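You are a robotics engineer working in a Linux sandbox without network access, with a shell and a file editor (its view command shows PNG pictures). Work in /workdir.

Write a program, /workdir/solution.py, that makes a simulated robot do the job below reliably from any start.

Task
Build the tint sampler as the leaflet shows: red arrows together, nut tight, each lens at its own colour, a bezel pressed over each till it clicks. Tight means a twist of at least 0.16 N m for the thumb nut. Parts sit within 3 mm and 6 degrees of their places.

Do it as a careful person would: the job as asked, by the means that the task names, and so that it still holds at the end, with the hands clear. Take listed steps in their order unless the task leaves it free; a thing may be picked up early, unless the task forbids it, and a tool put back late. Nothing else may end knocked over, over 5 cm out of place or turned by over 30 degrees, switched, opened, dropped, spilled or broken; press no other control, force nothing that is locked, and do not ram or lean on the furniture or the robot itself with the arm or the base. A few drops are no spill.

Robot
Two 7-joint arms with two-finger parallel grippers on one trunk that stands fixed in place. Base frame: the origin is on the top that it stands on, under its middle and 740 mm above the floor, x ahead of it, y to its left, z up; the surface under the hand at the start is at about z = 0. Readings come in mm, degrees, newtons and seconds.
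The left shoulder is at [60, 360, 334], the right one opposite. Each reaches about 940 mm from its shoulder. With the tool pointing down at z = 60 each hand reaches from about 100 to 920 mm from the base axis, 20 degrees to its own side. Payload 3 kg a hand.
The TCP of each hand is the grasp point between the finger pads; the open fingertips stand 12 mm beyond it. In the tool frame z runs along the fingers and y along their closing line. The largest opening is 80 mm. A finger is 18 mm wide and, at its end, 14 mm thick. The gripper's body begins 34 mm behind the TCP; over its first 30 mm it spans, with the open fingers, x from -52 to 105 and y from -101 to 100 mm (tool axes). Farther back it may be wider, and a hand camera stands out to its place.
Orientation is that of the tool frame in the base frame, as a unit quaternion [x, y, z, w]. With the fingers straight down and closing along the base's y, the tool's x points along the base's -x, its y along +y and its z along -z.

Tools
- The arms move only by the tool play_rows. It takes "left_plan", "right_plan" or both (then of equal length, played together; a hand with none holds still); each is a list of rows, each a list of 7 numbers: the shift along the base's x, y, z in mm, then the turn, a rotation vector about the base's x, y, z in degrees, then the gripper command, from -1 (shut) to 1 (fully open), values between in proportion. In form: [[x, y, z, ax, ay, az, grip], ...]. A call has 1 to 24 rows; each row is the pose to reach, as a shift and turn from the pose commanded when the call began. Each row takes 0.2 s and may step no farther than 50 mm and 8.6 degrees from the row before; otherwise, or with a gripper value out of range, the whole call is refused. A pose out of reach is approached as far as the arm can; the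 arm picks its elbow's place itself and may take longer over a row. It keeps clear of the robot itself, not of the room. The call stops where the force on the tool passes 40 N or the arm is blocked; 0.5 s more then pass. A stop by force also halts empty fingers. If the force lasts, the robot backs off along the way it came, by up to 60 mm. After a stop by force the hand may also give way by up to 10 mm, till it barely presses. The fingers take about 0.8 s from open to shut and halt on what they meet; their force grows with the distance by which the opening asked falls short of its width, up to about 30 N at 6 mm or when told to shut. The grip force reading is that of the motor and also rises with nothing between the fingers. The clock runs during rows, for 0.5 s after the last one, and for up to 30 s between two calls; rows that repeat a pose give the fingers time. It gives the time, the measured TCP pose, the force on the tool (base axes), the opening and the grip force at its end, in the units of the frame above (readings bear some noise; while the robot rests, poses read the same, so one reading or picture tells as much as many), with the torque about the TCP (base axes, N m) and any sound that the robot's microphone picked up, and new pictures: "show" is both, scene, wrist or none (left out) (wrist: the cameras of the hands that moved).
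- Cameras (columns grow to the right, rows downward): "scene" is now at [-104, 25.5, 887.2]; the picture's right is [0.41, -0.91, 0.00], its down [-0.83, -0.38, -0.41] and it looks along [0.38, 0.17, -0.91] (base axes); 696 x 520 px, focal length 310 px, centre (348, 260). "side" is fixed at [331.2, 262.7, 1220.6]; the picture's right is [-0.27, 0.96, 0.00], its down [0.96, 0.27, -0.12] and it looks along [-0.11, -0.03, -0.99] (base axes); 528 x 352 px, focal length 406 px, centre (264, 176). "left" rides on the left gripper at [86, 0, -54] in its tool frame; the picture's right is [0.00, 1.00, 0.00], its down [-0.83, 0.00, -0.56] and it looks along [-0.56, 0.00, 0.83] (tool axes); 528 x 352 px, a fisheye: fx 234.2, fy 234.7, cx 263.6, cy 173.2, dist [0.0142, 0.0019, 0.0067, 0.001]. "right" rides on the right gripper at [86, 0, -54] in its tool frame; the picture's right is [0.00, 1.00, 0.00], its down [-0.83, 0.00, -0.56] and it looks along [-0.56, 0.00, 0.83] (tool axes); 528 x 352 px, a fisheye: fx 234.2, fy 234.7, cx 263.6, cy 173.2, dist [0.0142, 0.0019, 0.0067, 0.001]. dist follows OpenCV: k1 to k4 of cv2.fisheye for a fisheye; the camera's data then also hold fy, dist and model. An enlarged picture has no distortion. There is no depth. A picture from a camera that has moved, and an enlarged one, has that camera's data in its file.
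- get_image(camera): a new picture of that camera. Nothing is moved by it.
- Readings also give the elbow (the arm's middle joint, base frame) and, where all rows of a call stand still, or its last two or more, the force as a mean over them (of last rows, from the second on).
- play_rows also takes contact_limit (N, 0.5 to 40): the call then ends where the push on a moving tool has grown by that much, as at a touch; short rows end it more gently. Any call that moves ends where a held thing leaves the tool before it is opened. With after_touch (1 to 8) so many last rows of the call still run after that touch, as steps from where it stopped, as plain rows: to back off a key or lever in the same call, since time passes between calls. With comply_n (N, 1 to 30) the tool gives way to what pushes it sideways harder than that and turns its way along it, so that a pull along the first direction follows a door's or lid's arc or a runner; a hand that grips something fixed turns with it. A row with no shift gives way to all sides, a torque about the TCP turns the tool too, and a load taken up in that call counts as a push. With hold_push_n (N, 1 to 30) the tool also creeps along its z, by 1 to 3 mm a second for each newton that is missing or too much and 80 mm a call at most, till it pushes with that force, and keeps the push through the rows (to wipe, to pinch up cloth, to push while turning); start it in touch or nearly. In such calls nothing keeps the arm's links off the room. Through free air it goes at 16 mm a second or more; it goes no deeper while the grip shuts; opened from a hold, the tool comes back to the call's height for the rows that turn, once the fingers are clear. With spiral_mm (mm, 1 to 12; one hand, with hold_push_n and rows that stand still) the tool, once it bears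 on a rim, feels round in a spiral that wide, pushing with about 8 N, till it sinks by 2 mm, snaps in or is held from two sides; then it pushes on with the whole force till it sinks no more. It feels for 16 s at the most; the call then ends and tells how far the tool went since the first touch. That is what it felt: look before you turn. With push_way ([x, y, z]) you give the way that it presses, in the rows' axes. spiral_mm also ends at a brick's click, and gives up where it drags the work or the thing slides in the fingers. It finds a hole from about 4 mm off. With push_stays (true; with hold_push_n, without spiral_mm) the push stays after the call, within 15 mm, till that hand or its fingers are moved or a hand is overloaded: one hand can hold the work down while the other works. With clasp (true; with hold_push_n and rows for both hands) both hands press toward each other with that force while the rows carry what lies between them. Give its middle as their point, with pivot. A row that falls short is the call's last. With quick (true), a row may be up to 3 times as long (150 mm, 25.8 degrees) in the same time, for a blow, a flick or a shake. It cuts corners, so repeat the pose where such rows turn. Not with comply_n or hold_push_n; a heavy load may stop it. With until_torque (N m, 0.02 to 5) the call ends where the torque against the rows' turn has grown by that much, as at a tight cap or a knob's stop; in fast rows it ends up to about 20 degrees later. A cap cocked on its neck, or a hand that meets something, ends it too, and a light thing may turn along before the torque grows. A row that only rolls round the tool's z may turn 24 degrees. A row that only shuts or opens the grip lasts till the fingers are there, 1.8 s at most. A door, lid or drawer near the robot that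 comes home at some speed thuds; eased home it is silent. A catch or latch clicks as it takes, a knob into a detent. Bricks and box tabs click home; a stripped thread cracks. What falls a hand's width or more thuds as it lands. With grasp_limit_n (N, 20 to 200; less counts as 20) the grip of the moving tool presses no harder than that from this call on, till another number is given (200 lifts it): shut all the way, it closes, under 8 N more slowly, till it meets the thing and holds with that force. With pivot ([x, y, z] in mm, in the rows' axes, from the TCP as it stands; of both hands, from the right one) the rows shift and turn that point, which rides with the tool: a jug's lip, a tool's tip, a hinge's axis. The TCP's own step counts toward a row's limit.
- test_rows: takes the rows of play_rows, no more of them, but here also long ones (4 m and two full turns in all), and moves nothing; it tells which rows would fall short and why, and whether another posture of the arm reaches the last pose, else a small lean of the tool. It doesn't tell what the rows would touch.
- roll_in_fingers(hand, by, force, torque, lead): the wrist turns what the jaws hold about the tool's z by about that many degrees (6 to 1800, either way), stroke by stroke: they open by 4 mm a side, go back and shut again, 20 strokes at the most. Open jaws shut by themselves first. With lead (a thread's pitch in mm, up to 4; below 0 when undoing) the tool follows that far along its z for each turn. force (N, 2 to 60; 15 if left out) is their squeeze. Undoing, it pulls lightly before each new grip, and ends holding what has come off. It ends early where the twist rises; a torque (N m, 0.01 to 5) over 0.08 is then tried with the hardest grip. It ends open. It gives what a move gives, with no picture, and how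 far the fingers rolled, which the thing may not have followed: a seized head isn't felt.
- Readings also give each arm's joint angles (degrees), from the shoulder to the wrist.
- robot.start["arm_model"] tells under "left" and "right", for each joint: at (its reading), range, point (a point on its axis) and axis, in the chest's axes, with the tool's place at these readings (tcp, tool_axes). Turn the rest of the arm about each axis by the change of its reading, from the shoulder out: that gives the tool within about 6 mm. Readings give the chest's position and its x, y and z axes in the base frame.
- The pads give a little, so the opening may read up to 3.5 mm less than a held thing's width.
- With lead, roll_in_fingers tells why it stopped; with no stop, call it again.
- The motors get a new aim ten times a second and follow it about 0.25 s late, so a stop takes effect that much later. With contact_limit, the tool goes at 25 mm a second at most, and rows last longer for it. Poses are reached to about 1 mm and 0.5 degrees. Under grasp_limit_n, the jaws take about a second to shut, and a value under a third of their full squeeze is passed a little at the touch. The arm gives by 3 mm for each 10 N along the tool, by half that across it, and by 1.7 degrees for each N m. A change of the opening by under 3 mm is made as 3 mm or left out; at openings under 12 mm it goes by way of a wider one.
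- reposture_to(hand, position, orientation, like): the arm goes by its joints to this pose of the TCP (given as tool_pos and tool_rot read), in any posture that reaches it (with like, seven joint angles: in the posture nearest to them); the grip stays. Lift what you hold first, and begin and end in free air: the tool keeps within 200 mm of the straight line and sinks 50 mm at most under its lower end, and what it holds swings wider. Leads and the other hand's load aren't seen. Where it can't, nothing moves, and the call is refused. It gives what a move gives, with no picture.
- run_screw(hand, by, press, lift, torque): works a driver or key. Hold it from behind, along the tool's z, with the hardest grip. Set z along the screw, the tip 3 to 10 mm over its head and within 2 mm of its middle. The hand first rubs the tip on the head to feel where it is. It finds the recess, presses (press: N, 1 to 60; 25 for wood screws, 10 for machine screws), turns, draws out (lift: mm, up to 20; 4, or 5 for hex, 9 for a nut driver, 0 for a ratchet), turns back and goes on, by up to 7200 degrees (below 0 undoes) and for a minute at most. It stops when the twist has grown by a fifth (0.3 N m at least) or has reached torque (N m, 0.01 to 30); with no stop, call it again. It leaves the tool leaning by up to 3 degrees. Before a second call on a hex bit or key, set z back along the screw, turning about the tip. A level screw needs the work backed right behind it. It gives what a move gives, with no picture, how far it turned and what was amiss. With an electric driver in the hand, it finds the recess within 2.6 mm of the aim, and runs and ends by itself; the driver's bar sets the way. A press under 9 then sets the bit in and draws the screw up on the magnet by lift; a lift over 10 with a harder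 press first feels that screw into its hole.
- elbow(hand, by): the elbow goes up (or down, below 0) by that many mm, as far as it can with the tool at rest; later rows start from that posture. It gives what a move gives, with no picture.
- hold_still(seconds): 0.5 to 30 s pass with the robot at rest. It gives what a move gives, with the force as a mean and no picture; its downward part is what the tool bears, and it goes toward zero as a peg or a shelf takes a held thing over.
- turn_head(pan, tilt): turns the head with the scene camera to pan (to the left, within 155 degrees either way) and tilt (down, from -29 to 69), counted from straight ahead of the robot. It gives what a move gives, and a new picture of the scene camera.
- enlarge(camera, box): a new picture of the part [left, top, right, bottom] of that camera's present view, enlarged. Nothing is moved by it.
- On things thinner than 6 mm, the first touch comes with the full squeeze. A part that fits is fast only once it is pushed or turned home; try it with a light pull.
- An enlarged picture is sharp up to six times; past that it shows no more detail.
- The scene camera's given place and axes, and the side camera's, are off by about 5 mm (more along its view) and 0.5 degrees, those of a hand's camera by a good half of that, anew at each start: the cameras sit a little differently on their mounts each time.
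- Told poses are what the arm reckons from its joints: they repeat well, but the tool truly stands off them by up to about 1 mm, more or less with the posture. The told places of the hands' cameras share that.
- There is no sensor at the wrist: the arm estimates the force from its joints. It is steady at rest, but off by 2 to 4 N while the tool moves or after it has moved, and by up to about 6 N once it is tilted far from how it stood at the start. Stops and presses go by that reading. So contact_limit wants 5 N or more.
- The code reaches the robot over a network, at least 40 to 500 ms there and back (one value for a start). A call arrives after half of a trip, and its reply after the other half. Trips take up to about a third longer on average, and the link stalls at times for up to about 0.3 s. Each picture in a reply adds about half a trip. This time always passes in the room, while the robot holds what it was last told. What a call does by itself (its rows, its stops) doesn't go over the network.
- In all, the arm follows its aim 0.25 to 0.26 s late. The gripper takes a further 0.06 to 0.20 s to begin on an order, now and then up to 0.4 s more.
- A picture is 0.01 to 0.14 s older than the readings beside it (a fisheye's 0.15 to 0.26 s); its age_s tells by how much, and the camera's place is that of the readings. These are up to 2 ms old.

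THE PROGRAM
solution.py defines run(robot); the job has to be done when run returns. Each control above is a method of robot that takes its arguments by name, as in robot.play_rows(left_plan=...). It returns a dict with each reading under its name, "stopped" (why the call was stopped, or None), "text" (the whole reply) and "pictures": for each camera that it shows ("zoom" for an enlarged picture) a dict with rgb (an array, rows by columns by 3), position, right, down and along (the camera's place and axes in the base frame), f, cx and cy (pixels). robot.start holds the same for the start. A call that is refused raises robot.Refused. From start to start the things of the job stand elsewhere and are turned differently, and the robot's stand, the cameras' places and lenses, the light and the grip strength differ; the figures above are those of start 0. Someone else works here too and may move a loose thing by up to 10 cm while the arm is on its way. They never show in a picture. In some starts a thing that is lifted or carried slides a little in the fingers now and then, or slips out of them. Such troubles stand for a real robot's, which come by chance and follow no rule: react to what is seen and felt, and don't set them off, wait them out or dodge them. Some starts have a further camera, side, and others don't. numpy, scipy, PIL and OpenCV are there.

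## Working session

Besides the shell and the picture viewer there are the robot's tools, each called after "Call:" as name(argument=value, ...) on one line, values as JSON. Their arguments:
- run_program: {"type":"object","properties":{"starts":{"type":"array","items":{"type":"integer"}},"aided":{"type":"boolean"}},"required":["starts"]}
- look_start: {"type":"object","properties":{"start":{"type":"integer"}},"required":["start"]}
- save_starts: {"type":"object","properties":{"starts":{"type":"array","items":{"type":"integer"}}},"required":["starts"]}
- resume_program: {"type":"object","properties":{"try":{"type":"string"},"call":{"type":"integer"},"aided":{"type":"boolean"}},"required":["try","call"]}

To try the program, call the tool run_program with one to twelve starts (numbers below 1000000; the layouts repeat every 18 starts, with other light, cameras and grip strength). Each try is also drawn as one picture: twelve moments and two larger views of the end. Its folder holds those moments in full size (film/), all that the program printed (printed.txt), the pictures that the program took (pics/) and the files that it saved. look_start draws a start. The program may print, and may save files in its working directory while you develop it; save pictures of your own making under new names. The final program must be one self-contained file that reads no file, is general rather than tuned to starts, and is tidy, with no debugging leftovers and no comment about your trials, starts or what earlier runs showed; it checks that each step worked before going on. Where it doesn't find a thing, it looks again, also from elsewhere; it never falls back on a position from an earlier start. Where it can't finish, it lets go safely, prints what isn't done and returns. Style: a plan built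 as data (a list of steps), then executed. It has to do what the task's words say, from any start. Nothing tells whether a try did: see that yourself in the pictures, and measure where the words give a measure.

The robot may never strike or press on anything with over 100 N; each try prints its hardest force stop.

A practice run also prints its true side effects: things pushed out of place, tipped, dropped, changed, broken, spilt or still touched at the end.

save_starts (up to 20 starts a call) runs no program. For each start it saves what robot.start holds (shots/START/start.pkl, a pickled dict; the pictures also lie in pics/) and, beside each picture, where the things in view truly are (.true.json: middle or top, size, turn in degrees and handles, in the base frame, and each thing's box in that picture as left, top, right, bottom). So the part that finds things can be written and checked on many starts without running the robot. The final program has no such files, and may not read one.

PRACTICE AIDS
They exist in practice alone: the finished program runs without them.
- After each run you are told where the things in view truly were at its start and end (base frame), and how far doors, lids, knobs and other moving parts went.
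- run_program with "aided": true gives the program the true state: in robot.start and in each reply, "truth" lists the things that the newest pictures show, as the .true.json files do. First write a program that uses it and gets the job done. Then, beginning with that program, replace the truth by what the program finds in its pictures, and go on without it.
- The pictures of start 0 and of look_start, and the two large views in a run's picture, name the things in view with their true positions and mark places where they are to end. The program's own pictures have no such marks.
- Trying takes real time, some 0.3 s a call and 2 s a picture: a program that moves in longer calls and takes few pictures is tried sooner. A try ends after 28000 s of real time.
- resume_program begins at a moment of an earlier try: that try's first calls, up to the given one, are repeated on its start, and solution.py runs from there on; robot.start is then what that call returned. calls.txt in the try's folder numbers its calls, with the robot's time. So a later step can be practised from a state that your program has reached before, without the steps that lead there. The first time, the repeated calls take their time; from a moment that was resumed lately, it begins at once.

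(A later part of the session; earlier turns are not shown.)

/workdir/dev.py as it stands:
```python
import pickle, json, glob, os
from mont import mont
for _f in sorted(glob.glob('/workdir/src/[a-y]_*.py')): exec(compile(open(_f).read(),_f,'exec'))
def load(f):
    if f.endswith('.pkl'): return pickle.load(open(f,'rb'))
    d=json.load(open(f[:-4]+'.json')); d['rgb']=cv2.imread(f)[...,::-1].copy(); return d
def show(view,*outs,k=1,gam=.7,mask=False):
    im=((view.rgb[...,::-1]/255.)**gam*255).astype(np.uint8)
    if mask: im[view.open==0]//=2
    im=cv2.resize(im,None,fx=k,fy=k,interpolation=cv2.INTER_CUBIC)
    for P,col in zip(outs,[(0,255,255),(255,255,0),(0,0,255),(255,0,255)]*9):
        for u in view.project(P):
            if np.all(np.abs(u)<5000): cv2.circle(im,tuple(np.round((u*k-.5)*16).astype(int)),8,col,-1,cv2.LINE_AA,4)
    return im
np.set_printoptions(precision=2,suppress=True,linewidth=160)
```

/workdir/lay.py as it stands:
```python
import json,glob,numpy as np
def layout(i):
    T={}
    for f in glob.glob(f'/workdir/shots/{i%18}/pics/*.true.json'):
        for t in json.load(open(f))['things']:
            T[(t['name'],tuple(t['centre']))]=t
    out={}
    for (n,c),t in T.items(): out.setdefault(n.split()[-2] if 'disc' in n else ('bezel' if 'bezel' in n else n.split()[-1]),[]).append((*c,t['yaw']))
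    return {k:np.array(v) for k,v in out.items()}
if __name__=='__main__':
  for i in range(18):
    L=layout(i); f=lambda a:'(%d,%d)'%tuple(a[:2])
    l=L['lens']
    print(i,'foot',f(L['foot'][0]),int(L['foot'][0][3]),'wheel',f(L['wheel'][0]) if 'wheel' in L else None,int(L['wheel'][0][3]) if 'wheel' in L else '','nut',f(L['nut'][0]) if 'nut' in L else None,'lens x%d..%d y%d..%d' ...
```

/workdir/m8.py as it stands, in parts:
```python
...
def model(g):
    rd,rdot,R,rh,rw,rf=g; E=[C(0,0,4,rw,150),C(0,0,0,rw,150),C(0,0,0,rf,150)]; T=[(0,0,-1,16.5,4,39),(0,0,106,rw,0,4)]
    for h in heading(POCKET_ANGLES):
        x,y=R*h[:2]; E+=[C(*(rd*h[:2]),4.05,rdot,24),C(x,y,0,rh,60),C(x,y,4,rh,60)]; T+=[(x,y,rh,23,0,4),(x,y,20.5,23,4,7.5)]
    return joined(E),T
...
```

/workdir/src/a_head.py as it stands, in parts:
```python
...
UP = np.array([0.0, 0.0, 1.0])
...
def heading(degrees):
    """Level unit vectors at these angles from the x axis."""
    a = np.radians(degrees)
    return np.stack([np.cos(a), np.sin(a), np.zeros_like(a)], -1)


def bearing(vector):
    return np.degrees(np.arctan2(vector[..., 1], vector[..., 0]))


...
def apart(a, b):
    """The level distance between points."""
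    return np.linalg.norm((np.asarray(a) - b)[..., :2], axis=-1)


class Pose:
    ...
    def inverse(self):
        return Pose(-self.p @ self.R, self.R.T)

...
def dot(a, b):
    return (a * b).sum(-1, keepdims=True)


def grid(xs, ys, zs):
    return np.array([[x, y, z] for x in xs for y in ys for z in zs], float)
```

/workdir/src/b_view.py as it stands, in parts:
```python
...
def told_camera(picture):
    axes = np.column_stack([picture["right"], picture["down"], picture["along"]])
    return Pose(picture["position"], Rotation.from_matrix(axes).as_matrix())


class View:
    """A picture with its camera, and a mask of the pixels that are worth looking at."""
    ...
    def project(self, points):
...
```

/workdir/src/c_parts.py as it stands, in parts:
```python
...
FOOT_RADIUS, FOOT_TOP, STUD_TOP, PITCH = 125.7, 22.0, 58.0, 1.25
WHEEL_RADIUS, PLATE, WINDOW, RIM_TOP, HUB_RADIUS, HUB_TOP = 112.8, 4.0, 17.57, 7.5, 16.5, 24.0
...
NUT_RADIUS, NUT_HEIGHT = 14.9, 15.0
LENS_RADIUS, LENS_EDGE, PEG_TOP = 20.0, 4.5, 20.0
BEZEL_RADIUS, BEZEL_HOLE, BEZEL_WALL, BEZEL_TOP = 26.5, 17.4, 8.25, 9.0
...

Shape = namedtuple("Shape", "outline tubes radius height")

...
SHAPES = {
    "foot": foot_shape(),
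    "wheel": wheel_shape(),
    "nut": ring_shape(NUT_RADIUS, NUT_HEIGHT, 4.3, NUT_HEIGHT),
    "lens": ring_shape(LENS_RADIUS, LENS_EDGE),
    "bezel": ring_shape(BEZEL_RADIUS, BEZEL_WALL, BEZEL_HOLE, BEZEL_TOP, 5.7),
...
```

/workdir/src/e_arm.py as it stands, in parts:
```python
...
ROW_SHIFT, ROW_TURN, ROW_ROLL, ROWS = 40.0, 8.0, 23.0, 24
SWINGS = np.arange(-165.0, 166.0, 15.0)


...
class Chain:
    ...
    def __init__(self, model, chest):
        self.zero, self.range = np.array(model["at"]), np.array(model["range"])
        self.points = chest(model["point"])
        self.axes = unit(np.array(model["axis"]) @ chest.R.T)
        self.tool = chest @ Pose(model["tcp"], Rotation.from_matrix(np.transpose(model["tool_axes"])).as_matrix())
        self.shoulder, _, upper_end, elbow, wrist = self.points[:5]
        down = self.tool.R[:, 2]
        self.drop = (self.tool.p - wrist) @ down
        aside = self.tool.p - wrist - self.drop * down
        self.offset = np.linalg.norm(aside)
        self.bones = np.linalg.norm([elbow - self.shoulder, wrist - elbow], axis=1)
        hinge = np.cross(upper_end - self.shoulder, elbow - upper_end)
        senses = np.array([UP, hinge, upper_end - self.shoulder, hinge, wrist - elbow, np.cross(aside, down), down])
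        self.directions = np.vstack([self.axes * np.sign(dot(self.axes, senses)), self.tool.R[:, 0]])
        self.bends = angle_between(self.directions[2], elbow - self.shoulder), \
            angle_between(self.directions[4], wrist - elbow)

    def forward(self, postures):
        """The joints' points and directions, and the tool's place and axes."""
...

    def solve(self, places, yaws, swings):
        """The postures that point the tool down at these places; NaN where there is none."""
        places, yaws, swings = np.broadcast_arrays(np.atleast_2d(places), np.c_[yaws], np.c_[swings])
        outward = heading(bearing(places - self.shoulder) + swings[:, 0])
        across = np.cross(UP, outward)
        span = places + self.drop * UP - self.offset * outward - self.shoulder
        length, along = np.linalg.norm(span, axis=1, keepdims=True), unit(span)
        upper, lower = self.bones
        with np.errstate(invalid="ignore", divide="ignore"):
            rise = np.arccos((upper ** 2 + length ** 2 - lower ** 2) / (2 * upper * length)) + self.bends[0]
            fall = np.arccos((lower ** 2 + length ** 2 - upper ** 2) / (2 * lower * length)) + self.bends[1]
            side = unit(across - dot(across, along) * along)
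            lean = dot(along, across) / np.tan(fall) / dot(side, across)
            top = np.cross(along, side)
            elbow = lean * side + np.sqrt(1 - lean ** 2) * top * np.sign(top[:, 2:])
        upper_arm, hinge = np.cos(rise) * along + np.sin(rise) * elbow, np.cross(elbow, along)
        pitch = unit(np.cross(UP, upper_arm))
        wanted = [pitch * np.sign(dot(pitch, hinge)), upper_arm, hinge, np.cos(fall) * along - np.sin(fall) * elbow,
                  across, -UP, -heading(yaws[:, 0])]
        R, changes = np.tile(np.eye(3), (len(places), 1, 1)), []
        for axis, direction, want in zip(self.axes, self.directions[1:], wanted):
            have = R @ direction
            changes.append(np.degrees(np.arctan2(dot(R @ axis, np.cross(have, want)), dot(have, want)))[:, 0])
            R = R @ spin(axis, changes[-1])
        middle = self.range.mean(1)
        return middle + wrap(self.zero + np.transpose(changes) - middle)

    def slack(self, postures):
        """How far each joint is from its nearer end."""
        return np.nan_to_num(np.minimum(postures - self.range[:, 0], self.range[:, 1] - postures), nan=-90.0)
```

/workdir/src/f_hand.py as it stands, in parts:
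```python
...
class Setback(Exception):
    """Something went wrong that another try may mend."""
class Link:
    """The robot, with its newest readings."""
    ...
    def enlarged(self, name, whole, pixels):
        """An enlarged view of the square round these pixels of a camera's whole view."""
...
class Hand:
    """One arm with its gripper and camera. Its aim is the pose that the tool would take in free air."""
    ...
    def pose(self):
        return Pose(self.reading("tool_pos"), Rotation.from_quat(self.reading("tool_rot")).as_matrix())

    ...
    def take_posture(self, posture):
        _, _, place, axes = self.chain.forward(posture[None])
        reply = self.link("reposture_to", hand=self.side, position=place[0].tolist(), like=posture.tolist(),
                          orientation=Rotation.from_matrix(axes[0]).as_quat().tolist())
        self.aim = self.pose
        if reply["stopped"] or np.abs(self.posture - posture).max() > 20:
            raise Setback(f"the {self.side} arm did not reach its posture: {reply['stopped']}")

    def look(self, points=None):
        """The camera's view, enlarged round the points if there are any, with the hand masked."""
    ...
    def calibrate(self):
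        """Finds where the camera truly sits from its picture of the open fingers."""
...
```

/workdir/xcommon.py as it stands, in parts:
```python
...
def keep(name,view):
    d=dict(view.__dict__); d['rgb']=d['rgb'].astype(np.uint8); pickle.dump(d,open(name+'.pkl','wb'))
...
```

View /workdir/v/a.png

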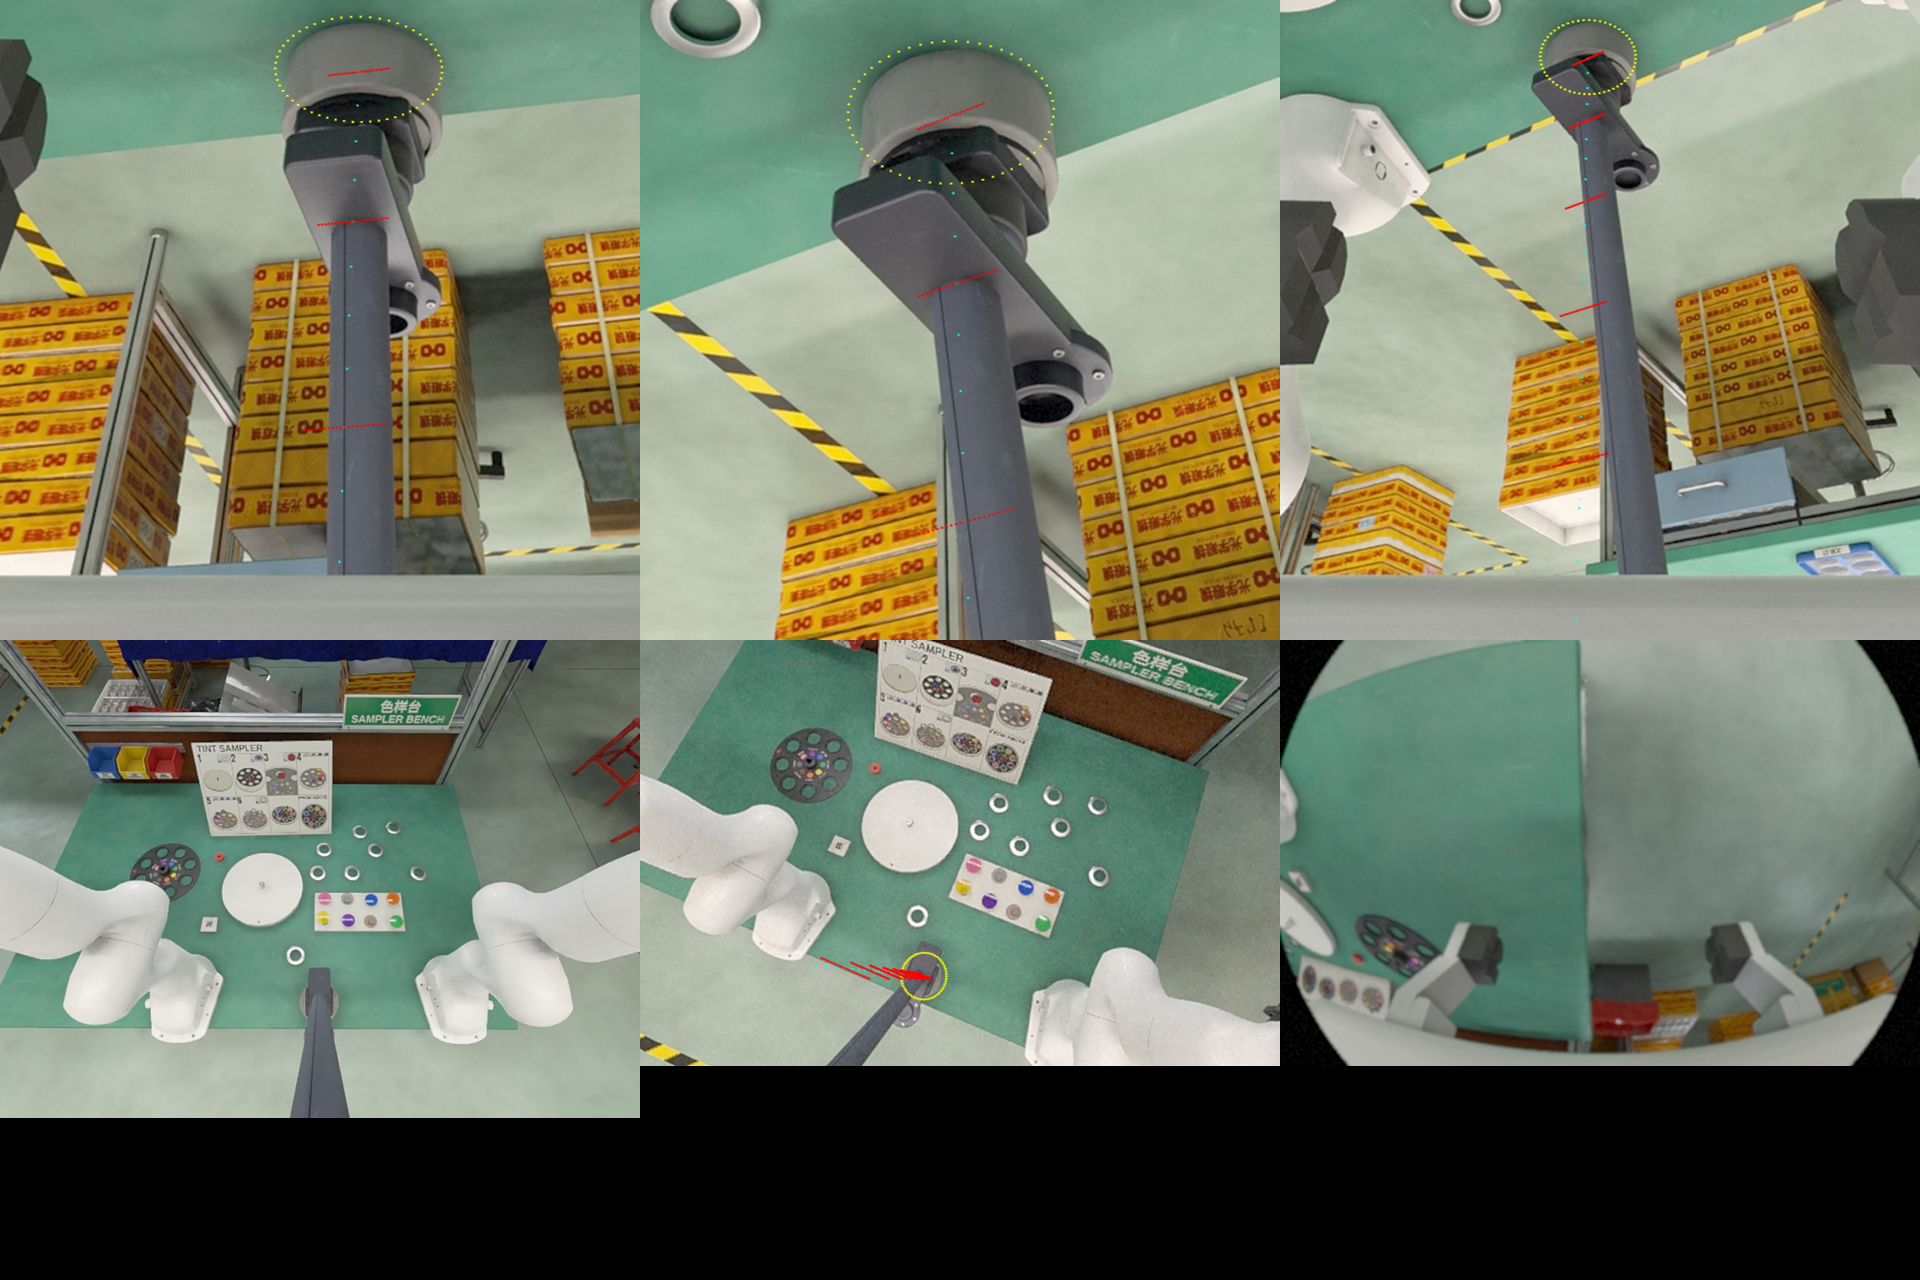

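```bash
cd /workdir; python3 - <<'E'
s=open('src/e_arm.py').read()
s=s.replace('''SWINGS = np.arange(-165.0, 166.0, 15.0)
''','''STRETCHED = 35.0  # the elbow's reading at which the arm is nearly straight
''')
s=s.replace('''        self.points = chest(model["point"])
''','''        self.range[3, 0] = STRETCHED
        self.points = chest(model["point"])
''')
s=s.replace('''    def solve(self, places, yaws, swings):
        """The postures that point the tool down at these places; NaN where there is none."""
        places, yaws, swings = np.broadcast_arrays(np.atleast_2d(places), np.c_[yaws], np.c_[swings])
''','''    def solve(self, places, yaws, swings=0.0, flips=1.0):
        """The postures that point the tool down at these places; NaN where there is none.

        A flip of -1 gives the same place of the elbow with the shoulder turned the other way round.
        """
        places, yaws, swings = np.broadcast_arrays(np.atleast_2d(places), np.c_[yaws], np.c_[swings])
''')
s=s.replace('''        wanted = [pitch * np.sign(dot(pitch, hinge)), upper_arm, hinge, np.cos(fall) * along - np.sin(fall) * elbow,
                  across, -UP, -heading(yaws[:, 0])]
''','''        wanted = [pitch * np.sign(dot(pitch, hinge)) * np.c_[flips], upper_arm, hinge,
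                  np.cos(fall) * along - np.sin(fall) * elbow, across, -UP, -heading(yaws[:, 0])]
''')
s=s.replace('''        """How far each joint is from its nearer end."""
        return np.nan_to_num(np.minimum(postures - self.range[:, 0], self.range[:, 1] - postures), nan=-90.0)
''','''        """How far the tightest joint is from its end; joints that turn far in a short move count for less."""
        left = np.minimum(postures - self.range[:, 0], self.range[:, 1] - postures) / [5, 2, 5, 1, 2, 1, 2]
        return np.nan_to_num(left, nan=-90.0).min(-1)
''')
open('src/e_arm.py','w').write(s)
s=open('src/a_head.py').read()
s=s.replace('''def grid(xs, ys, zs):
    return np.array([[x, y, z] for x in xs for y in ys for z in zs], float)
''','''def grid(*axes):
    """Every combination of the values, one to a row."""
    return np.stack(np.meshgrid(*axes, indexing="ij"), -1).reshape(-1, len(axes)).astype(float)
''')
open('src/a_head.py','w').write(s)
s=open('src/c_parts.py').read()
s=s.replace('''Shape = namedtuple(''','''LEAFLET_DEPTH, LEAFLET_WIDTH, LEAFLET_HEIGHT = 223.0, 420.0, 197.0
TRAY_TOP = 8.0

# The room that each kind takes up, as posts round its axis: radius and top.
BULK = {
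    "foot": [(FOOT_RADIUS, FOOT_TOP), (10.0, STUD_TOP)],
    "wheel": [(WHEEL_RADIUS, RIM_TOP), (HUB_RADIUS, HUB_TOP)],
    "nut": [(NUT_RADIUS, NUT_HEIGHT)],
    "lens": [(LENS_RADIUS, LENS_EDGE + 1.5)],
    "bezel": [(BEZEL_RADIUS, BEZEL_TOP)],
}

Shape = namedtuple(''',1)
s+='''class Thing:
    """A part of the sampler; a lens is named by its colour."""

    def __init__(self, kind, pose):
        self.kind, self.pose, self.name, self.colour, self.fitted = kind, pose, kind, None, False

    @property
    def posts(self):
        x, y, z = self.pose.p
        return [(x, y, radius, z + top) for radius, top in BULK[self.kind]]


'''
open('src/c_parts.py','w').write(s)
E
cat > src/g_room.py <<'E'
# ---------------------------------------------------------------- keeping clear

HOVER = 90.0  # the height of the grasp point from which a hand goes straight down
ALL_YAWS = np.arange(0.0, 360.0, 15.0)
SWINGS = [-150, -135, -120, -45, -30, 0, 30, 45, 120, 135, 150]
MAST = [(0, 0, 55, 105), (38, 0, 34, 105), (-10, 0, 32, 300), (-50, 0, 50, 900)]
# The gripper, its camera and the wrist as balls in the tool frame: x, y, z, radius.
GRIPPER = np.vstack([grid([-22, 22], [-89, -45, 0, 45, 89], [-46, -85], [13]), grid([0], [0], [-135, -200, -255], [48]),
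                     [[-36, 0, -56, 17], [36, 0, -56, 22], [62, 0, -56, 20], [86, 0, -58, 24]]])
FINGER = np.vstack([grid([-5, 5], [4, 10], [7.5], [4.5]), [[0, 8, -6, 11], [0, 17, -24, 14]]])

Stance = namedtuple("Stance", "merit posture yaw")


def tool_balls(opening, load=None, hold=None):
    """Balls round the hand and what it holds, in the tool frame."""
    finger = FINGER + [0, opening / 2, 0, 0]
    balls = [GRIPPER, finger, finger * [1, -1, 1, 1]]
    if load:
        rim = (SHAPES[load].radius - 5) * heading(np.arange(0, 360, 15 if load == "wheel" else 60)) + 5 * UP
        balls.append(np.column_stack([hold(rim), np.full(len(rim), 5.0)]))
    return np.vstack(balls)


def arm_balls(chain, postures, tool):
    """Balls round an arm, as centres and radii: one set for the upper arm and one for all beyond the elbow."""
    points, directions, place, axes = chain.forward(postures)
    shoulder, upper_end, elbow, wrist = (points[:, joint] for joint in (0, 2, 3, 4))
    upper = [shoulder + share * (upper_end - shoulder) for share in (0.3, 0.55, 0.8)]
    upper += [joint + side * 62 * directions[:, k] for joint, k in ((shoulder, 1), (elbow, 3)) for side in (-1, 1)]
    fore = [wrist - back * directions[:, 4] for back in (0, 80, 160, 240)]
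    fore += [wrist + side * 45 * directions[:, 5] for side in (-1, 1)]
    hand = tool[:, :3] @ axes.transpose(0, 2, 1) + place[:, None]
    return (np.stack(upper, 1), np.full(len(upper), 60.0)), \
        (np.concatenate([np.stack(fore, 1), hand], 1), np.concatenate([np.full(len(fore), 50.0), tool[:, 3]]))


def gap(these, those):
    """The least distance between two sets of balls, for each posture."""
    return (np.linalg.norm(these[0][:, :, None] - those[0][:, None], axis=-1) - these[1][:, None] - those[1]).min((1, 2))


class Room:
    """What stands on the table, and postures and routes that keep the arms clear of it."""

    def __init__(self, hands):
        self.hands, self.things, self.leaflet = hands, [], None
        self.fixtures = MAST + [(*hand.chain.shoulder[:2], *post) for hand in hands for post in ((95, 140), (62, 334))]
        self.whims = np.random.default_rng(0)

    def posts(self):
        """Upright cylinders round all that is in the way: x, y, radius, top."""
        held = [hand.load for hand in self.hands]
        table = (0, 0, 5000, 0 if self.leaflet else LEAFLET_HEIGHT)
        standing = [post for thing in self.things if thing not in held for post in thing.posts]
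        return np.array([table, *self.fixtures, *standing], float)

    def clearance(self, hand, postures, tool, posts):
        """How far the arm keeps from everything, for each posture."""
        upper, outer = arm_balls(hand.chain, postures, tool)
        centres, radii = outer
        aside = apart(centres[:, :, None, :2], posts[:, :2]) - posts[:, 2]
        above = centres[:, :, None, 2] - posts[:, 3]
        distance = np.where((aside > 0) & (above > 0), np.hypot(aside, above), np.maximum(aside, above)).min(2)
        if self.leaflet:
            x, y, z = np.moveaxis(self.leaflet.inverse()(centres), -1, 0)
            face = (z * LEAFLET_DEPTH - x * LEAFLET_HEIGHT) / np.hypot(LEAFLET_DEPTH, LEAFLET_HEIGHT)
            distance = np.minimum(distance, np.max([face, -x, np.abs(y) - LEAFLET_WIDTH / 2, z - LEAFLET_HEIGHT], 0))
        other = next(other for other in self.hands if other is not hand)
        bodies = [[part[..., :5, :] if part.ndim > 1 else part[:5] for part in upper],
                  arm_balls(other.chain, other.posture[None], GRIPPER)[0]]
        return np.min([(distance - radii).min(1), *(gap(outer, body) for body in bodies)], 0)

    def stances(self, hand, place, tool, yaws=ALL_YAWS, whim=0.0):
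        """For each yaw, the best posture from which the hand can go straight down to a place.

        The merit grows with the slack of the joints and with the clearance, and is negative where there is none.
        """
        posts = self.posts()
        posts = posts[(apart(posts, place) > posts[:, 2]) & (apart(posts, place) < posts[:, 2] + 330)]
        yaw, swing, flip = grid(yaws, SWINGS, [1, -1]).T
        high, low = (hand.chain.solve([*place[:2], z], yaw, swing, flip) for z in (max(HOVER, place[2]), place[2]))
        slack = np.minimum(hand.chain.slack(high), hand.chain.slack(low))
        merit, fit = np.full(len(yaw), -100.0), slack > 3.5
        if fit.any():
            clear = np.minimum(*(self.clearance(hand, postures[fit], tool, posts) for postures in (high, low)))
            ease = np.minimum(slack[fit], 15) + 0.3 * np.minimum(clear, 30) + np.minimum(clear, 8)
            ease += whim * self.whims.random(fit.sum()) - 0.025 * np.abs(swing[fit]) - 2.0 * (flip[fit] < 0)
            merit[fit] = np.where(clear > 1, np.maximum(ease, 0.1), clear - 2)
        merit -= 1e-4 * np.nan_to_num(np.abs(high - hand.posture).max(1)) * merit.clip(0)
        best = merit.reshape(len(yaws), -1).argmax(1) + np.arange(len(yaws)) * 2 * len(SWINGS)
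        return [Stance(merit[k], high[k], yaw[k]) for k in best]

    def route(self, hand, goal):
        """Postures up to the goal, between which the arm can go straight by its joints."""
        chain, start, posts = hand.chain, hand.posture, self.posts()
        tool = tool_balls(hand.width, hand.load and hand.load.kind, hand.hold)
        at_ends = self.clearance(hand, np.array([start, goal]), tool, posts)

        def free(a, b):
            shares = np.linspace(0, 1, 4 + int(np.abs(b - a).max() / 4))[:, None]
            postures = a + shares * (b - a)
            places = chain.forward(postures)[2]
            strays = np.linalg.norm(places - places[0] - shares * (places[-1] - places[0]), axis=1).max()
            if strays > 160 or places[:, 2].min() < min(places[0, 2], places[-1, 2]) - 35:
                return False
            from_ends = np.abs(postures[:, None] - [start, goal]).max(2)
            needed = np.minimum((at_ends - 4 + 0.5 * from_ends).min(1), 25)
            return (self.clearance(hand, postures, tool, posts) > needed).all()

        def length(*postures):
            return np.linalg.norm(np.diff(postures, axis=0), axis=1).sum()

        if free(start, goal):
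            return [goal]
        ends = chain.forward(np.array([start, goal]))[2] - chain.shoulder
        share, reach, height, swing = grid(np.linspace(0, 1, 5), [260, 340, 420, 560], [130, 200, 320], SWINGS).T
        places = reach[:, None] * heading(np.interp(share, [0, 1], bearing(ends))) + chain.shoulder * [1, 1, 0]
        vias = chain.solve(places + height[:, None] * UP, 0.0, swing)
        vias[:, 6] = np.interp(share, [0, 1], [start[6], goal[6]])
        vias = vias[chain.slack(vias) > 3.5]
        vias = sorted(vias[self.clearance(hand, vias, tool, posts) > 25], key=lambda via: length(start, via, goal))
        firsts, lasts = [], []
        for via in vias:
            first, last = free(start, via), free(via, goal)
            if first and last:
                return [via, goal]
            firsts += [via] * int(first)
            lasts += [via] * int(last)
        pairs = sorted(((a, b) for a in firsts[:40] for b in lasts[:40]), key=lambda pair: length(start, *pair, goal))
        for a, b in pairs:
            if free(a, b):
                return [a, b, goal]
        raise Setback(f"there is no clear route for the {hand.side} arm")

    def parking(self, hand):
        outward = np.sign(hand.chain.shoulder[1])
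        return hand.chain.solve(hand.chain.shoulder * [1, 1, 0] + [0, 520 * outward, 280], 45 * outward)[0]

    def park(self, hand):
        if np.abs(hand.posture - self.parking(hand)).max() > 20:
            for posture in self.route(hand, self.parking(hand)):
                hand.take_posture(posture)

    def travel(self, hand, goal):
        """Takes one arm to a posture, with the other one out of the way."""
        self.park(next(other for other in self.hands if other is not hand))
        for posture in self.route(hand, goal):
            hand.take_posture(posture)


E
cat > solution.py <<'E'
exec(open('/workdir/xcommon.py').read())
def run(robot):
    link=Link(robot); H=[Hand(link,s) for s in('left','right')]; room=Room(H)
    print([(h.calibrate(),h.mount.p.round(1).tolist()) for h in H])
    for h in H: room.park(h)
    r=link('turn_head',pan=0,tilt=62); v=View(r['pictures']['scene'],told_camera(r['pictures']['scene'])); keep('s',v)
    for k,c in enumerate(grid([100,500],[-600,-200,200,600],[0])):
        keep(f's{k}',link.enlarged('scene',v,v.project(c+grid([-235,235],[-235,235],[0]))))
    for h,sg in zip(H,(1,-1)):
        room.travel(h,h.chain.solve([430,640*sg,400],-150*sg)[0])
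        keep(h.side[0],h.look())
        for k,c in enumerate(grid([100,400],[sg*600],[0])):
            keep(f'{h.side[0]}{k}',h.look(c+grid([-200,200],[-200,200],[0])))
E
cat > t3.py <<'E'
from dev import *
from lay import layout
import time
class FR:
    Refused=KeyError
    def __init__(s,i): s.start=pickle.load(open(f'/workdir/shots/{i}/start.pkl','rb'))
def setup(i):
    link=Link(FR(i)); link.readings=dict(link.readings); H=[Hand(link,s) for s in('left','right')]; room=Room(H)
    for h in H:
        def tp(q,h=h): link.readings[h.side+'_joint angles']=q; h.n=getattr(h,'n',0)+1
        h.take_posture=tp
    return link,H,room
if __name__=='__main__':
  for i in range(18):
    link,H,room=setup(i); t=time.time()
    for h in H: room.park(h)
    o=[h.n for h in H]
    for h,sg in zip(H,(1,-1)): room.travel(h,h.chain.solve([430,640*sg,400],-150*sg)[0])
    print(i,o,[h.n for h in H],round(time.time()-t,2),H[0].posture,H[1].posture)
E
python3 t3.py
```

```text
0 [2, 2] [4, 3] 0.05 [-90.    -1.27  -0.   128.2   -0.    53.08 -45.  ] [ -37.1   -16.96    0.    126.88    0.     70.08 -187.1 ]
1 [2, 2] [4, 3] 0.05 [-89.99  -1.25  -0.   128.21  -0.    53.04 -45.01] [ -37.13  -16.92    0.    126.88    0.     70.04 -187.13]
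2 [2, 2] [4, 3] 0.05 [-90.    -1.28  -0.   128.19   0.    53.08 -45.  ] [ -37.14  -16.94    0.    126.85    0.     70.08 -187.13]
3 [2, 2] [4, 3] 0.05 [-90.    -1.26  -0.   128.23   0.01  53.03 -45.  ] [ -37.11  -16.91   -0.    126.88    0.     70.04 -187.11]
4 [2, 2] [4, 3] 0.05 [-90.02  -1.28  -0.   128.2   -0.01  53.08 -45.  ] [ -37.08  -16.92    0.    126.85   -0.     70.09 -187.1 ]
5 [2, 2] [4, 3] 0.04 [-90.    -1.26   0.   128.21   0.    53.05 -45.  ] [ -37.14  -16.94   -0.    126.89   -0.     70.04 -187.15]
6 [2, 2] [4, 3] 0.04 [-90.    -1.27  -0.   128.22   0.    53.05 -45.01] [ -37.13  -16.95    0.01  126.9     0.     70.06 -187.12]
7 [2, 2] [4, 3] 0.05 [-90.01  -1.28  -0.   128.21  -0.01  53.07 -45.  ] [ -37.11  -16.92    0.    126.83    0.01   70.09 -187.12]
8 [2, 2] [4, 3] 0.05 [-90.01  -1.27   0.01 128.2    0.    53.06 -45.01] [ -37.08  -16.96   -0.01  126.89   -0.01   70.07 -187.1 ]
9 [2, 1] [4, 2] 0.04 [-90.    -1.26   0.   128.21   0.    53.07 -45.  ] [ -37.1   -16.92    0.    126.86   -0.     70.05 -187.1 ]
10 [2, 2] [4, 3] 0.05 [-90.01  -1.29  -0.   128.21   0.    53.08 -45.  ] [ -37.11  -16.91   -0.01  126.82   -0.     70.09 -187.12]
11 [2, 1] [4, 2] 0.03 [-90.    -1.27  -0.   128.21   0.    53.06 -44.99] [ -37.11  -16.93   -0.    126.86   -0.01   70.06 -187.12]
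12 [2, 1] [4, 2] 0.04 [-90.01  -1.27   0.   128.22   0.    53.06 -44.99] [ -37.1   -16.92   -0.    126.87   -0.     70.04 -187.11]
13 [2, 1] [4, 2] 0.04 [-90.    -1.24  -0.   128.19  -0.    53.05 -45.  ] [ -37.11  -16.94    0.01  126.88    0.     70.05 -187.1 ]
14 [2, 2] [4, 3] 0.05 [-90.01  -1.27   0.   128.19  -0.    53.07 -45.  ] [ -37.11  -16.91    0.01  126.85   -0.01   70.06 -187.11]
15 [2, 2] [4, 3] 0.05 [-90.01  -1.27   0.   128.21   0.    53.06 -45.  ] [ -37.09  -16.96    0.    126.92   -0.     70.05 -187.1 ]
16 [2, 2] [4, 3] 0.05 [-90.    -1.27  -0.   128.19   0.    53.09 -45.  ] [ -37.1   -16.9     0.    126.82   -0.     70.08 -187.1 ]
17 [2, 2] [4, 3] 0.05 [-90.    -1.27   0.01 128.19   0.    53.07 -45.  ] [ -37.11  -16.97   -0.    126.9     0.     70.07 -187.11]
```

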